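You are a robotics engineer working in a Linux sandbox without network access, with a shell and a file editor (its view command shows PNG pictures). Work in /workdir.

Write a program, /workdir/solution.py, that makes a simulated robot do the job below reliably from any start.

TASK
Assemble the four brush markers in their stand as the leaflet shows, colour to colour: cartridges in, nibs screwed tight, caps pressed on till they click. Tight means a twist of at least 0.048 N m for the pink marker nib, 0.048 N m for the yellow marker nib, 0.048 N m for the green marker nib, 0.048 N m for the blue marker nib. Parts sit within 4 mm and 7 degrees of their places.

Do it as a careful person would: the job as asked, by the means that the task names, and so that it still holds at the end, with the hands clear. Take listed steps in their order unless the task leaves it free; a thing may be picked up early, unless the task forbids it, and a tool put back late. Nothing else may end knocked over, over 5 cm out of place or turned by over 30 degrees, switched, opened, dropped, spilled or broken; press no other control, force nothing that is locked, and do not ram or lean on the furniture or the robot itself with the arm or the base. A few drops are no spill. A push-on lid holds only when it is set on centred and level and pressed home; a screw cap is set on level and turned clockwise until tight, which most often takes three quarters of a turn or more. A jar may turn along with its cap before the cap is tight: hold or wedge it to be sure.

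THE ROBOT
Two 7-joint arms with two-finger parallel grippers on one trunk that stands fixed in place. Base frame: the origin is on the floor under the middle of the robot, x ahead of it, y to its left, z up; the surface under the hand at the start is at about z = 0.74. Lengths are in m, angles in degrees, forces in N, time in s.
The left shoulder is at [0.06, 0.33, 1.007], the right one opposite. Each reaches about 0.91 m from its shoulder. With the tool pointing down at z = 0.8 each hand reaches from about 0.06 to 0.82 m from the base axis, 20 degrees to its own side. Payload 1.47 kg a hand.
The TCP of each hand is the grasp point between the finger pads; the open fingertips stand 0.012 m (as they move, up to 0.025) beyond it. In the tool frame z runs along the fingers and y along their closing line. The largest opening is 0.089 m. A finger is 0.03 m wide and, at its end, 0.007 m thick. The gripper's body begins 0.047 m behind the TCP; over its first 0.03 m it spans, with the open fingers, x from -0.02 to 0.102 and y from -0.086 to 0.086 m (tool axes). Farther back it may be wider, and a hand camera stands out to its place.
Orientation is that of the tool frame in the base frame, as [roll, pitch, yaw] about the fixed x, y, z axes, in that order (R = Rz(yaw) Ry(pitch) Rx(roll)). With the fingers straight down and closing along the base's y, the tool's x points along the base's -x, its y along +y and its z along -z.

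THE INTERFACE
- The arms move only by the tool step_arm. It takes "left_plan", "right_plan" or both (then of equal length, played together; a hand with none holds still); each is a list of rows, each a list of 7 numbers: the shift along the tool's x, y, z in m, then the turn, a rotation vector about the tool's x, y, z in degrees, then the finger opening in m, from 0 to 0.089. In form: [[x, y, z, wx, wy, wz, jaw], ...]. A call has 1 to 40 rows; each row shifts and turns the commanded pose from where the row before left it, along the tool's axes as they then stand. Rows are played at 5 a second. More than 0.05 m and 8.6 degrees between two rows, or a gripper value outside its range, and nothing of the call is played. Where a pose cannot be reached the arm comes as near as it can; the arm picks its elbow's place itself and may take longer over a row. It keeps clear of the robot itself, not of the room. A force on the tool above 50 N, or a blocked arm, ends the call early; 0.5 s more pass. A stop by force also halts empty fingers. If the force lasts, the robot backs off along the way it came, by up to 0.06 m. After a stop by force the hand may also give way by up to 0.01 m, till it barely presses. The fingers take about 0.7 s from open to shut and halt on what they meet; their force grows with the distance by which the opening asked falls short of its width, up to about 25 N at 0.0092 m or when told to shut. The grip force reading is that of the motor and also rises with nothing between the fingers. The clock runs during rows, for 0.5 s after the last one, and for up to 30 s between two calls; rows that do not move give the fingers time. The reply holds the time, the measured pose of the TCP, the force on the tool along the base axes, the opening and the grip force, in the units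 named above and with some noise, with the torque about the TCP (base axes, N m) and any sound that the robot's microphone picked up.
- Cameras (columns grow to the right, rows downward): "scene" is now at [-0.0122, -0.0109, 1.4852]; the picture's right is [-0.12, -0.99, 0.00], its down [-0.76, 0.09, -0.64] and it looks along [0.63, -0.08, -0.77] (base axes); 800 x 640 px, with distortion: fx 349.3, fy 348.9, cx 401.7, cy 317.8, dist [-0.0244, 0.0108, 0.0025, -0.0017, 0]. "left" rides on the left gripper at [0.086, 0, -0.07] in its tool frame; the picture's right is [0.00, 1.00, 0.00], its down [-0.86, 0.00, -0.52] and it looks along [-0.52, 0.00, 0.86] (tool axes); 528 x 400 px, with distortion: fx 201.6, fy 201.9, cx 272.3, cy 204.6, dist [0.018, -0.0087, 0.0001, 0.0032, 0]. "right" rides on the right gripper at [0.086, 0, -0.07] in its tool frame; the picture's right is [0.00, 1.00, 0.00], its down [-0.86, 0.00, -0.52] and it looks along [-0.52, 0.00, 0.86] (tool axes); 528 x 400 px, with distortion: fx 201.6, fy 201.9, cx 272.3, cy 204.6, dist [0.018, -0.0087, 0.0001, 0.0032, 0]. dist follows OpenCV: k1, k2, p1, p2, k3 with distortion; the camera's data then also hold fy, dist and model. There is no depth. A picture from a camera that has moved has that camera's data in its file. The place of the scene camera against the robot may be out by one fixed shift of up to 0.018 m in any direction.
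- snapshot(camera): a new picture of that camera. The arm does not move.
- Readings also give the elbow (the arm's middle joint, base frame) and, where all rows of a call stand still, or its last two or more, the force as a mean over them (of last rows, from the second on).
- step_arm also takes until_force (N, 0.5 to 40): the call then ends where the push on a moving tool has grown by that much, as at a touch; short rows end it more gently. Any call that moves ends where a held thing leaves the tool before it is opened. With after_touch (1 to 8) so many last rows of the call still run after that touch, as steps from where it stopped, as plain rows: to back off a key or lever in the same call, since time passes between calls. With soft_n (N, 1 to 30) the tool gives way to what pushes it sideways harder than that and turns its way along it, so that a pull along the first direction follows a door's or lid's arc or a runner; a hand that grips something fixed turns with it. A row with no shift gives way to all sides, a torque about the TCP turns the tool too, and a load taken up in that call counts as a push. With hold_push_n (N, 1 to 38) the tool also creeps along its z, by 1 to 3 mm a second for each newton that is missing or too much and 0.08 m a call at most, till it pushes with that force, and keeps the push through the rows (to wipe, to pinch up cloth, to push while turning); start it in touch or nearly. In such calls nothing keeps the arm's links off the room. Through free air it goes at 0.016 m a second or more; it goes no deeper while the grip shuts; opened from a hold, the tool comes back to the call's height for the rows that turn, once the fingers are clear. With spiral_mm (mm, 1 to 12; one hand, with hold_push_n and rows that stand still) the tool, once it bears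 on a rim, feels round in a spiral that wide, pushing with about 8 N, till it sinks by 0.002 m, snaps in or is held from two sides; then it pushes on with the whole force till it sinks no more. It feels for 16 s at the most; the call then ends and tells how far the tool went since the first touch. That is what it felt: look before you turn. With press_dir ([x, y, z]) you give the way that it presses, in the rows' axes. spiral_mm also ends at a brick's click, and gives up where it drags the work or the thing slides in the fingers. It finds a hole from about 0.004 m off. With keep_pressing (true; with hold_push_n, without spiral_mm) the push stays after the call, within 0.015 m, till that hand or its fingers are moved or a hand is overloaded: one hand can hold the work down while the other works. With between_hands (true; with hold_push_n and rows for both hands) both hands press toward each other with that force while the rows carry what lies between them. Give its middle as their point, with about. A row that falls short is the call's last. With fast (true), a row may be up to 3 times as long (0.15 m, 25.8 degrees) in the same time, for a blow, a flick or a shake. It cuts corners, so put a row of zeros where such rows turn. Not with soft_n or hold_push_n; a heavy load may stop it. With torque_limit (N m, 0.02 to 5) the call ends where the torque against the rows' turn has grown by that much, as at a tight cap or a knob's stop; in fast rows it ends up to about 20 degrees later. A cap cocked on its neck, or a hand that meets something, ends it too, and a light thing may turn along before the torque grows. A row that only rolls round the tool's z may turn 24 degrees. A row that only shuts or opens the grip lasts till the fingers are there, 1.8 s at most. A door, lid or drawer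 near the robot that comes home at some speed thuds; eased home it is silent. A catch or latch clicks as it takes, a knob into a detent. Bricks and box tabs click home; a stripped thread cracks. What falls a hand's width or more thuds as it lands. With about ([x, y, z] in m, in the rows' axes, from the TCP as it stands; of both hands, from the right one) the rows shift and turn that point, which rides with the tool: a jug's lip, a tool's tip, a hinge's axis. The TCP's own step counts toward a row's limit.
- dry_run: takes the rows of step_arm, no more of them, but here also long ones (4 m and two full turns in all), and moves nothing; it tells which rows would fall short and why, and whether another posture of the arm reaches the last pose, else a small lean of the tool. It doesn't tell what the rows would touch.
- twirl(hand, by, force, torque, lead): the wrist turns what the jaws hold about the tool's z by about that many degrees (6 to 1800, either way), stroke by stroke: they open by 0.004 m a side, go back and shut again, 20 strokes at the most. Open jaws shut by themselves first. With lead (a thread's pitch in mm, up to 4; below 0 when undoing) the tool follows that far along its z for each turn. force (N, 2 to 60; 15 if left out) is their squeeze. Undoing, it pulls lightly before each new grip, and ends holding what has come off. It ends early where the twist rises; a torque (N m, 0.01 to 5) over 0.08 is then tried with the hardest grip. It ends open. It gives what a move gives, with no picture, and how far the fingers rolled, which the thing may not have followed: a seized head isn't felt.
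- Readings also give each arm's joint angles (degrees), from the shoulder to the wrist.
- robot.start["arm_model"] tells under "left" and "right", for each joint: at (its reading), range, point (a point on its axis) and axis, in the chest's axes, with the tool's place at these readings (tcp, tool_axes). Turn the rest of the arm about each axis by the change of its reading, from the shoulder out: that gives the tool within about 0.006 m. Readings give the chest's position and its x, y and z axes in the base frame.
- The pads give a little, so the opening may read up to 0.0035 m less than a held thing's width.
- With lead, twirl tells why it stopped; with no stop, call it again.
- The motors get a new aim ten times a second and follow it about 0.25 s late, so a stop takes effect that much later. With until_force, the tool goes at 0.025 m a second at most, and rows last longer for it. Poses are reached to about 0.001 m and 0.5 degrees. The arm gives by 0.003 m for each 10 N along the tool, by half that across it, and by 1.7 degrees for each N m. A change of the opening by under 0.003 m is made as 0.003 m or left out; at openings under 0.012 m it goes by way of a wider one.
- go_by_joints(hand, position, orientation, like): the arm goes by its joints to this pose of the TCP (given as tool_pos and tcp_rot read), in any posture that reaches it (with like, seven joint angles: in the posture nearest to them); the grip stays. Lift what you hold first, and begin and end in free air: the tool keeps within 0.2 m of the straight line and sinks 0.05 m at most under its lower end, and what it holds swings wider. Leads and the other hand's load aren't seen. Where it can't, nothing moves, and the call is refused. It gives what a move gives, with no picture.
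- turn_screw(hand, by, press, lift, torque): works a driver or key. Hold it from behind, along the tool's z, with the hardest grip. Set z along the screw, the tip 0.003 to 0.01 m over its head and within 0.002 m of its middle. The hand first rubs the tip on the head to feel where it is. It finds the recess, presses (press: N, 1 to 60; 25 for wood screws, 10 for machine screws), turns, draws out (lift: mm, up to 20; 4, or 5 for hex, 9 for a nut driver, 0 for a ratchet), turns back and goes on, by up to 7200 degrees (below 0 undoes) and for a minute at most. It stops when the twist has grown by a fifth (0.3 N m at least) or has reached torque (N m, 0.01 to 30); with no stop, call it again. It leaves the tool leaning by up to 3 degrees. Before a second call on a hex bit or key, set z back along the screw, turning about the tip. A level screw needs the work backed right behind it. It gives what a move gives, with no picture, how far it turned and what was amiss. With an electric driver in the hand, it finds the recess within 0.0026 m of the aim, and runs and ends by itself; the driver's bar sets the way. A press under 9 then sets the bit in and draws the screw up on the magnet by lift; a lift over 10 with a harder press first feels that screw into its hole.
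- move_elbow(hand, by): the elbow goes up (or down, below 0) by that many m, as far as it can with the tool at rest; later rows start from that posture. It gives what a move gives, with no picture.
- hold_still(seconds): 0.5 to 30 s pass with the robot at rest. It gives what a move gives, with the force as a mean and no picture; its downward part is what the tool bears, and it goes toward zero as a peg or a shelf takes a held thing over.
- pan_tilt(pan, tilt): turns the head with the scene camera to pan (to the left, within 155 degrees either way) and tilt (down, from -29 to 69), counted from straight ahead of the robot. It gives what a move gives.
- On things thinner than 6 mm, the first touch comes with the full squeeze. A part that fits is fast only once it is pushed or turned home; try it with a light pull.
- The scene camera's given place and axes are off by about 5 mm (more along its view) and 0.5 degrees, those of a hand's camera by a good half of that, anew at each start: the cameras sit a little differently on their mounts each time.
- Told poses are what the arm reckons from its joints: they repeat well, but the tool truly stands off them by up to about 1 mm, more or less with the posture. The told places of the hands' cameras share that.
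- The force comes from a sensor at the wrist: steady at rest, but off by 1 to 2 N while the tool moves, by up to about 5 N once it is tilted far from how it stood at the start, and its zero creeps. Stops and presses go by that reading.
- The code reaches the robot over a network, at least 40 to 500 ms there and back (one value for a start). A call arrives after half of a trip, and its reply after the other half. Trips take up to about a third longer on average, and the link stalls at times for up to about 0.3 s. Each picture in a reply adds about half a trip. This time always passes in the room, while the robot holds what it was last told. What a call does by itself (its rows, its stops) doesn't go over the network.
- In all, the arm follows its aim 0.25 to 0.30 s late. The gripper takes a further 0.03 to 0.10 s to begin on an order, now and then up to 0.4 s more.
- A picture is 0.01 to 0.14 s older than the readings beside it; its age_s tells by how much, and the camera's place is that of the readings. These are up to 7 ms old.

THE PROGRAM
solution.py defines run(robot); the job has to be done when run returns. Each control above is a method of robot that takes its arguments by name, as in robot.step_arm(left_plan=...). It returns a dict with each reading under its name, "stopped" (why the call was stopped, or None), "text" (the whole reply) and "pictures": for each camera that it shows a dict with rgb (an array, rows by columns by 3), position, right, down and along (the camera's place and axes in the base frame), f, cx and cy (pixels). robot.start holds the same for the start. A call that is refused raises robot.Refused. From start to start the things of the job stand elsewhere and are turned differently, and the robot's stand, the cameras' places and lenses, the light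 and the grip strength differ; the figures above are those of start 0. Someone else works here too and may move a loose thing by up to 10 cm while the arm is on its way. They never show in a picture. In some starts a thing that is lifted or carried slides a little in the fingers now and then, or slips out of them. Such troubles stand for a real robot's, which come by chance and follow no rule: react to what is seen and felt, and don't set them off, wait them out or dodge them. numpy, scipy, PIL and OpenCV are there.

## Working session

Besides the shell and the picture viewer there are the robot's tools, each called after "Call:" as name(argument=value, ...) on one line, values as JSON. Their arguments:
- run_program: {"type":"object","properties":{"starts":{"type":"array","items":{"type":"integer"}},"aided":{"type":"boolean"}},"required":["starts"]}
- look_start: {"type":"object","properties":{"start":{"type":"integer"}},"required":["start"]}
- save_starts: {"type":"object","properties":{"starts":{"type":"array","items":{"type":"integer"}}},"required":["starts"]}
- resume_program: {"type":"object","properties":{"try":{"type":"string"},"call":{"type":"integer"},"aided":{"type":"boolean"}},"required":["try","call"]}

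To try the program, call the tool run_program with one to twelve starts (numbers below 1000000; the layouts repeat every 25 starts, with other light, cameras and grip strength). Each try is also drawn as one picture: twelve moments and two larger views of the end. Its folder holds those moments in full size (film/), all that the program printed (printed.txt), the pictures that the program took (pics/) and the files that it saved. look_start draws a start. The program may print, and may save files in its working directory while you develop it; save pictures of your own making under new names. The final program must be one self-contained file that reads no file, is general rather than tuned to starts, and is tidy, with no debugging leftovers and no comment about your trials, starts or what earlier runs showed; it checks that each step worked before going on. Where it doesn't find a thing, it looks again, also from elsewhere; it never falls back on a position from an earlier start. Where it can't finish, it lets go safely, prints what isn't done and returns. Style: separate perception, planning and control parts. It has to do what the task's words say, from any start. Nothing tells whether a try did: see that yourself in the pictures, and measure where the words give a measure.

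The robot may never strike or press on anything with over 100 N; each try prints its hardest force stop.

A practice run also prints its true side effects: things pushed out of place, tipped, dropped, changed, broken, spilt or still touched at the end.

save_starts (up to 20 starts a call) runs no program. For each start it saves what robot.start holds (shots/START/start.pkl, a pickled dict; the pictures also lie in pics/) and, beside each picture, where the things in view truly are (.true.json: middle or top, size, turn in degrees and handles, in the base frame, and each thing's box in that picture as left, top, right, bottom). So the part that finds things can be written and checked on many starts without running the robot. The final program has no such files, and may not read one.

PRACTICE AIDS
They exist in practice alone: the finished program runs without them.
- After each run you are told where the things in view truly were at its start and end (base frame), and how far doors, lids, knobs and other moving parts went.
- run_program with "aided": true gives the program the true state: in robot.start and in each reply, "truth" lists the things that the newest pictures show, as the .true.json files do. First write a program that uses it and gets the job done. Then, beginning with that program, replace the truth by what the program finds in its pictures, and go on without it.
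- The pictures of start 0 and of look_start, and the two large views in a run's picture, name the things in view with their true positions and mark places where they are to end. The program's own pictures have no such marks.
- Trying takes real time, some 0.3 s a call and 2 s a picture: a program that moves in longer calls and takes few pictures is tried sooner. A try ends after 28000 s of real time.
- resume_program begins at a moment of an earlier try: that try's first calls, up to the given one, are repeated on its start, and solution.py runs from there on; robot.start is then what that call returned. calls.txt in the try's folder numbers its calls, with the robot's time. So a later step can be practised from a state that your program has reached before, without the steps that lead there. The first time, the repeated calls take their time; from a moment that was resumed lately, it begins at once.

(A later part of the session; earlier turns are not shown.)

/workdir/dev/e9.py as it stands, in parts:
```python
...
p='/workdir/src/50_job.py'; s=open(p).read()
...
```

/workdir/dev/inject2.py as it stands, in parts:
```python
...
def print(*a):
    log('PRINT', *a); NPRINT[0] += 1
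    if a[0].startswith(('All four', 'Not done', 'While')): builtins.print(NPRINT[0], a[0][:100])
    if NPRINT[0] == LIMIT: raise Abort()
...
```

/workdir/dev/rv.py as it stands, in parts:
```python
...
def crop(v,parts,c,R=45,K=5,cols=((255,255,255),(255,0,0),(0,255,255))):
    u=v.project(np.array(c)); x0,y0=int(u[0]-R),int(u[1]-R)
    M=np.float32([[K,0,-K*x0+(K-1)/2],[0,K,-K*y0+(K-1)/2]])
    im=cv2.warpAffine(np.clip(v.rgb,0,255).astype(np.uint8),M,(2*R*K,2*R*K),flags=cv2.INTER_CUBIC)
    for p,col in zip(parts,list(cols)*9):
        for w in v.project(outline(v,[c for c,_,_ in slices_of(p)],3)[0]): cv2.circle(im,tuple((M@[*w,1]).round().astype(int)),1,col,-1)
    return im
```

```bash
cd /workdir/runs && ls 047_start424 && head -c 1500 047_start424/calls.txt && echo ... && for d in 041_start4* 047_start4*; do echo "$d: snap $(grep -ci 'snap\b' $d/calls.txt) click $(grep -ci click $d/calls.txt) thud $(grep -ci thud $d/calls.txt) crack $(grep -ci crack $d/calls.txt) | $(grep -c Setback $d/printed.txt) setbacks | $(tail -1 $d/printed.txt)"; done
```

```text
calls.txt
film
film.png
pics
printed.txt
solution.py
1 1.7 s go_by_joints
2 3.5 s go_by_joints
3 5.8 s go_by_joints
4 7.3 s go_by_joints
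5 8.8 s go_by_joints
6 10.3 s go_by_joints
7 11.8 s go_by_joints
8 13.3 s go_by_joints
9 14.6 s pan_tilt
10 14.7 s snapshot
11 17.7 s go_by_joints
12 19.0 s go_by_joints
13 20.9 s step_arm
14 21.0 s snapshot
15 22.3 s step_arm
16 23.4 s step_arm
17 23.5 s snapshot
18 24.9 s go_by_joints
19 26.1 s go_by_joints
20 27.7 s go_by_joints
21 29.2 s go_by_joints
22 30.3 s step_arm
23 30.4 s snapshot
24 32.5 s step_arm
25 34.3 s step_arm
26 34.4 s snapshot
27 37.2 s go_by_joints
28 38.9 s go_by_joints
29 40.2 s go_by_joints
30 41.6 s go_by_joints
31 42.7 s step_arm
32 42.8 s snapshot
33 44.1 s step_arm
34 45.1 s step_arm
35 45.3 s snapshot
36 50.3 s step_arm
37 51.8 s go_by_joints
38 53.3 s go_by_joints
39 54.8 s go_by_joints
40 57.5 s step_arm
41 58.5 s step_arm
42 58.6 s snapshot
43 59.8 s step_arm
44 62.0 s step_arm
45 63.2 s step_arm
46 64.3 s step_arm
47 65.3 s step_arm
48 66.4 s step_arm
49 67.6 s step_arm
50 69.1 s step_arm
51 70.3 s go_by_joints
52 71.6 s go_by_joints
53 72.8 s step_arm
54 73.9 s step_arm
55 74.0 s snapshot
56 75.5 s step_arm
57 76.6 s step_arm
58 76.7 s snapshot
59 78.3 s step_arm
60 79.5 s step_arm
61 80.4 s step_arm
62 81.4 s step_arm
63 82.6 s step_arm
64 86.0 s step_arm
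65 87.0 s step_arm
66 88.3 s step_arm
67 89.6 s step_arm
68 91.9 s go_by_joints
69 93.4 s go_by_joints
70 95.2 s step_arm
71 95.3 s snapshot
72 96.6 s step_arm
73 97.7 s step_arm
74 97.8 s snapshot
75 102.2...
041_start412: snap 0 click 0 thud 0 crack 0 | 0 setbacks | All four markers are assembled.
041_start413: snap 0 click 0 thud 0 crack 0 | 1 setbacks | All four markers are assembled.
041_start414: snap 0 click 0 thud 0 crack 0 | 0 setbacks | All four markers are assembled.
041_start415: snap 0 click 0 thud 0 crack 0 | 1 setbacks | All four markers are assembled.
041_start416: snap 0 click 0 thud 0 crack 0 | 10 setbacks | All four markers are assembled.
041_start417: snap 0 click 0 thud 0 crack 0 | 0 setbacks | All four markers are assembled.
041_start418: snap 0 click 0 thud 0 crack 0 | 1 setbacks | All four markers are assembled.
041_start419: snap 0 click 0 thud 0 crack 0 | 0 setbacks | All four markers are assembled.
041_start420: snap 0 click 0 thud 0 crack 0 | 1 setbacks | All four markers are assembled.
041_start421: snap 0 click 0 thud 0 crack 0 | 0 setbacks | All four markers are assembled.
041_start422: snap 0 click 0 thud 0 crack 0 | 2 setbacks | All four markers are assembled.
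041_start423: snap 0 click 0 thud 0 crack 0 | 1 setbacks | All four markers are assembled.
047_start424: snap 0 click 0 thud 0 crack 0 | 1 setbacks | All four markers are assembled.
047_start425: snap 0 click 0 thud 0 crack 0 | 2 setbacks | All four markers are assembled.
047_start426: snap 0 click 0 thud 0 crack 0 | 0 setbacks | All four markers are assembled.
047_start427: snap 0 click 0 thud 0 crack 0 | 1 setbacks | All four markers are assembled.
047_start428: snap 0 click 0 thud 0 crack 0 | 0 setbacks | All four markers are assembled.
047_start429: snap 0 click 0 thud 0 crack 0 | 0 setbacks | All four markers are assembled.
047_start430: snap 0 click 0 thud 0 crack 0 | 0 setbacks | All four markers are assembled.
047_start431: snap 0 click 0 thud 0 crack 0 | 0 setbacks | All four markers are assembled.
047_start432: snap 0 click 0 thud 0 crack 0 | 0 setbacks | All four markers are assembled.
047_start433: snap 0 click 0 thud 0 crack 0 | 1 setbacks | All four markers are assembled.
047_start434: snap 0 click 0 thud 0 crack 0 | 0 setbacks | All four markers are assembled.
047_start435: snap 0 click 0 thud 0 crack 0 | 0 setbacks | All four markers are assembled.
```

View /workdir/runs/047_start433/film.png

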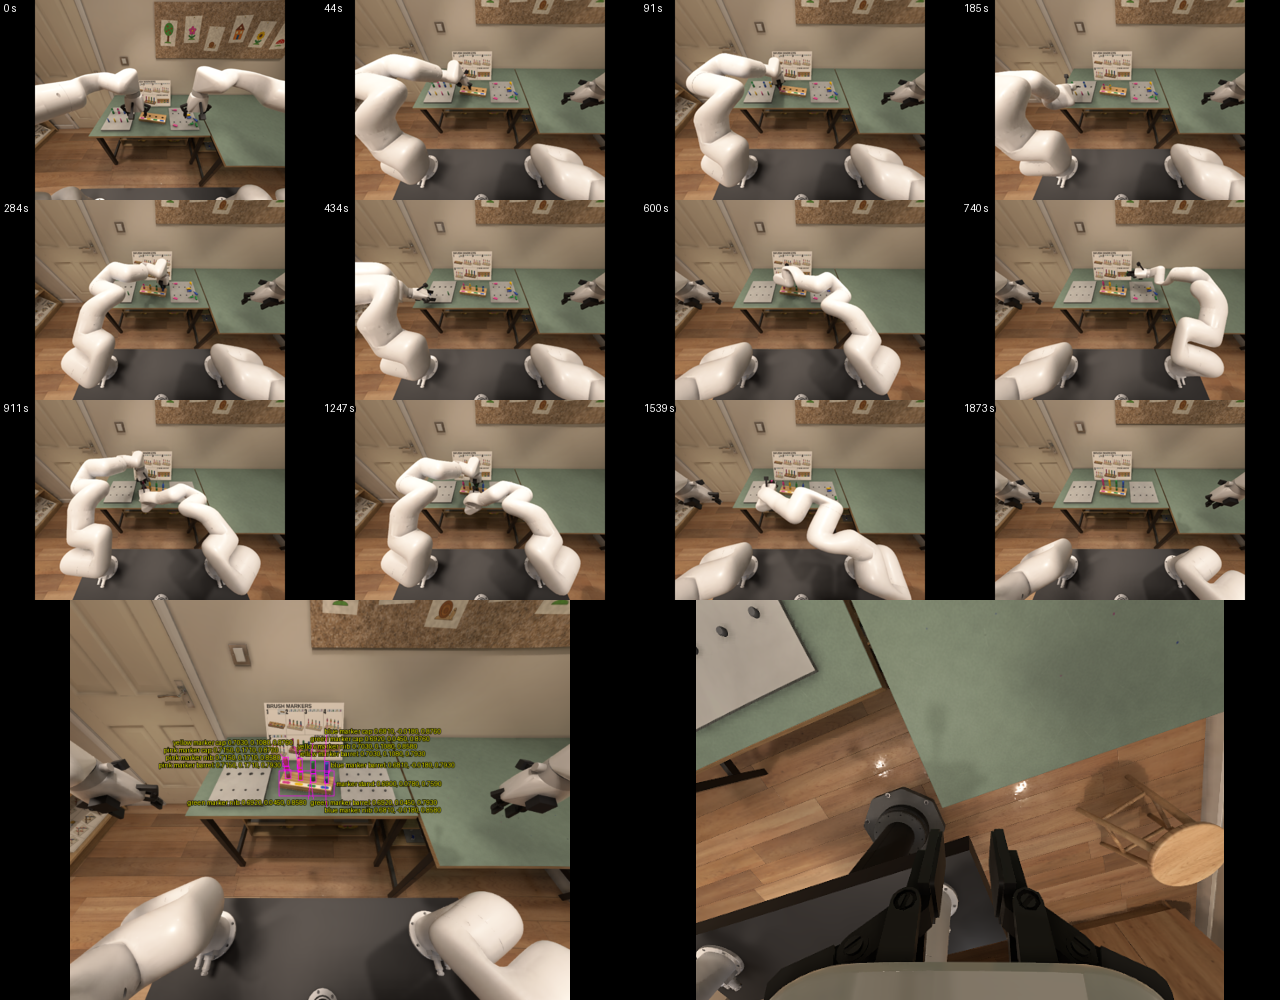

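```bash
cd /workdir/runs && grep -H . 041_start4*/printed.txt 047_start4*/printed.txt | grep -v "All four" | sed 's#/printed.txt##'; python3 - <<'E'
import glob, re
from PIL import Image
tiles=[]
for d in sorted(glob.glob('/workdir/runs/047_start4*')):
    pics=sorted(glob.glob(d+'/pics/*.png'), key=lambda p:int(re.match(r'\d+',p.split('/')[-1]).group()))
    print(d.split('/')[-1], len(pics), pics[-1].split('/')[-1])
    tiles.append(Image.open(pics[-1]).convert('RGB').crop((64,0,464,300)))
sheet=Image.new('RGB',(1600,900))
for i,t in enumerate(tiles): sheet.paste(t,((i%4)*400,(i//4)*300))
sheet.save('/workdir/dev/ends_047.png')
E
```

```text
041_start413:Setback at 'cap set on', green: the green cap is no longer where it was.
041_start415:Setback at 'cap set on', pink: the pink cap slipped out of the fingers.
041_start416:Setback at 'nib screwed tight', yellow: the yellow marker is no longer where it was.
041_start416:Setback at 'nib screwed tight', yellow: the yellow marker is no longer where it was.
041_start416:Setback at 'nib screwed tight', yellow: the fingers met something beside the yellow marker.
041_start416:The yellow marker looks 2 steps done, not 3.
041_start416:Setback at 'nib set on', yellow: the yellow nib is no longer where it was.
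041_start416:Setback at 'nib set on', yellow: the fingers met something beside the yellow nib.
041_start416:Setback at 'nib set on', yellow: the yellow nib is no longer where it was.
041_start416:Setback at 'nib set on', yellow: the yellow nib is no longer where it was.
041_start416:Setback at 'nib set on', yellow: the yellow nib is no longer where it was.
041_start416:Setback at 'nib set on', yellow: the yellow nib has slid in the fingers.
041_start416:Setback at 'cap set on', yellow: the yellow cap is no longer where it was.
041_start418:Setback at 'nib set on', green: the green nib is no longer where it was.
041_start420:Setback at 'nib set on', yellow: the fingers met something beside the yellow nib.
041_start422:Setback at 'nib set on', pink: the pink nib is no longer where it was.
041_start422:Setback at 'cap set on', pink: the pink cap has slid in the fingers.
041_start423:Setback at 'cap set on', blue: the blue cap is no longer where it was.
047_start424:Setback at 'nib set on', yellow: the yellow nib is no longer where it was.
047_start425:Setback at 'cap set on', pink: the pink cap is no longer where it was.
047_start425:Setback at 'cap set on', pink: go_by_joints was refused: it found no way there; nothing moved.
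047_start427:Setback at 'nib set on', blue: the blue nib is no longer where it was.
047_start433:Setback at 'cap set on', yellow: the fingers met something beside the yellow cap.
047_start424 120 1214_right.png
047_start425 121 1230_right.png
047_start426 120 1253_right.png
047_start427 120 1269_right.png
047_start428 114 1178_right.png
047_start429 114 1172_right.png
047_start430 114 1205_right.png
047_start431 114 1193_right.png
047_start432 112 1159_right.png
047_start433 118 1203_left.png
047_start434 114 1153_right.png
047_start435 116 1170_right.png
```

Call:
run_program(starts=[436])

```text
start 436: the program ran to its end; ended at 1928 s after 1086 calls; force stops 0; side effects: none; picture: runs/048_start436/film.png
truly, at the start (base frame, m): marker stand middle [0.633, 0.027, 0.759], turned -95.0 degrees; pink marker barrel middle [0.708, 0.385, 0.785], turned -90.0 degrees; pink ink cartridge middle [0.593, 0.325, 0.775], turned -90.0 degrees; yellow marker barrel middle [0.708, 0.265, 0.785], turned -90.0 degrees; yellow ink cartridge middle [0.593, 0.385, 0.775], turned -90.0 degrees; green marker barrel middle [0.708, 0.445, 0.785], turned -90.0 degrees; green ink cartridge middle [0.593, 0.265, 0.775], turned -90.0 degrees; blue marker barrel middle [0.708, 0.325, 0.785], turned -90.0 degrees; blue ink cartridge middle [0.593, 0.445, 0.775], turned -90.0 degrees; pink marker nib middle [0.548, -0.175, 0.759], turned 8.0 degrees; pink marker cap middle [0.648, -0.349, 0.759], turned -17.0 degrees; yellow marker nib middle [0.706, -0.336, 0.759], turned 23.0 degrees; yellow marker cap middle [0.694, -0.215, 0.759], turned 174.0 degrees; green marker nib middle [0.628, -0.252, 0.759], turned -86.0 degrees; green marker cap middle [0.75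, -0.273, 0.759], turned 140.0 degrees; blue marker nib middle [0.536, -0.377, 0.759], turned 141.0 degrees
truly, at the end (base frame, m): marker stand middle [0.633, 0.027, 0.759], turned -95.0 degrees; pink marker barrel middle [0.649, 0.122, 0.793], turned -114.0 degrees; yellow marker barrel middle [0.644, 0.059, 0.793], turned -109.0 degrees; green marker barrel middle [0.637, -0.006, 0.793], turned -129.0 degrees; blue marker barrel middle [0.632, -0.069, 0.793], turned -132.0 degrees; pink marker nib middle [0.649, 0.122, 0.858], turned 171.0 degrees; pink marker cap middle [0.649, 0.122, 0.876], turned -161.0 degrees; yellow marker nib middle [0.644, 0.059, 0.858], turned 174.0 degrees; yellow marker cap middle [0.644, 0.059, 0.876], turned -160.0 degrees; green marker nib middle [0.637, -0.006, 0.858], turned 152.0 degrees; green marker cap middle [0.637, -0.006, 0.876], turned 138.0 degrees; blue marker nib middle [0.632, -0.069, 0.858], turned -91.0 degrees; blue marker cap middle [0.632, -0.069, 0.876], turned 162.0 degrees
All four markers are assembled.
```

View /workdir/dev/ends_047.png

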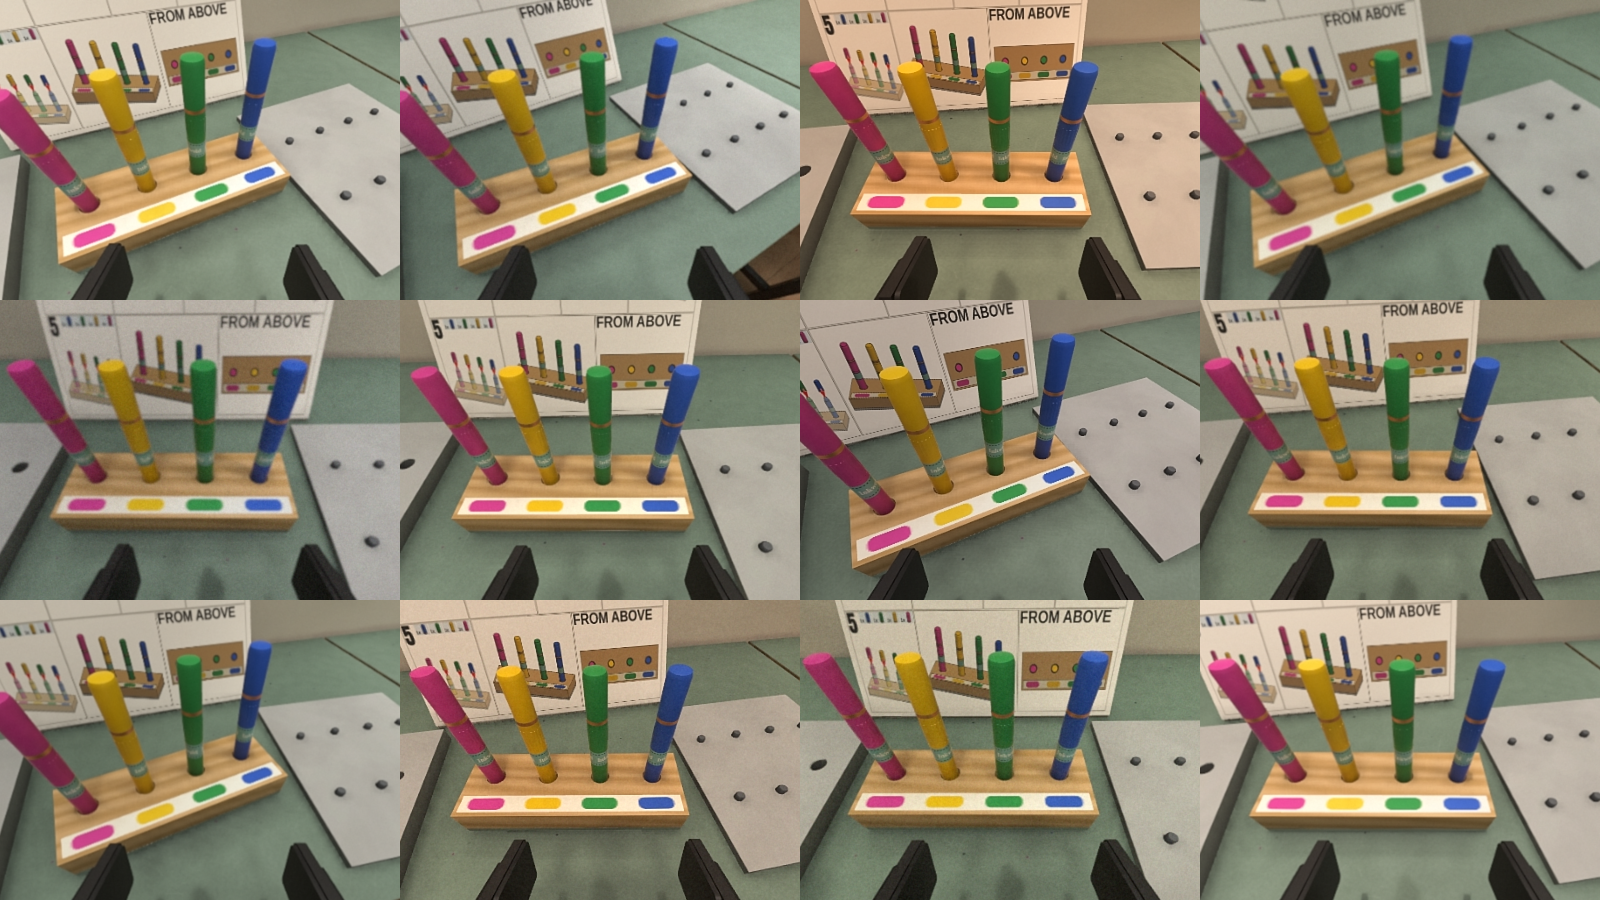

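```bash
cd /workdir && md5sum solution.py runs/041_start412/solution.py runs/047_start424/solution.py runs/048_start436/solution.py; python3 -c "import ast;ast.parse(open('solution.py').read());print('parses')"; grep -niE "start [0-9]|trial|debug|TODO|earlier run" solution.py
```

```text
067d3caf74c872c960df9db7e1b837ab  solution.py
067d3caf74c872c960df9db7e1b837ab  runs/041_start412/solution.py
067d3caf74c872c960df9db7e1b837ab  runs/047_start424/solution.py
067d3caf74c872c960df9db7e1b837ab  runs/048_start436/solution.py
parses
```

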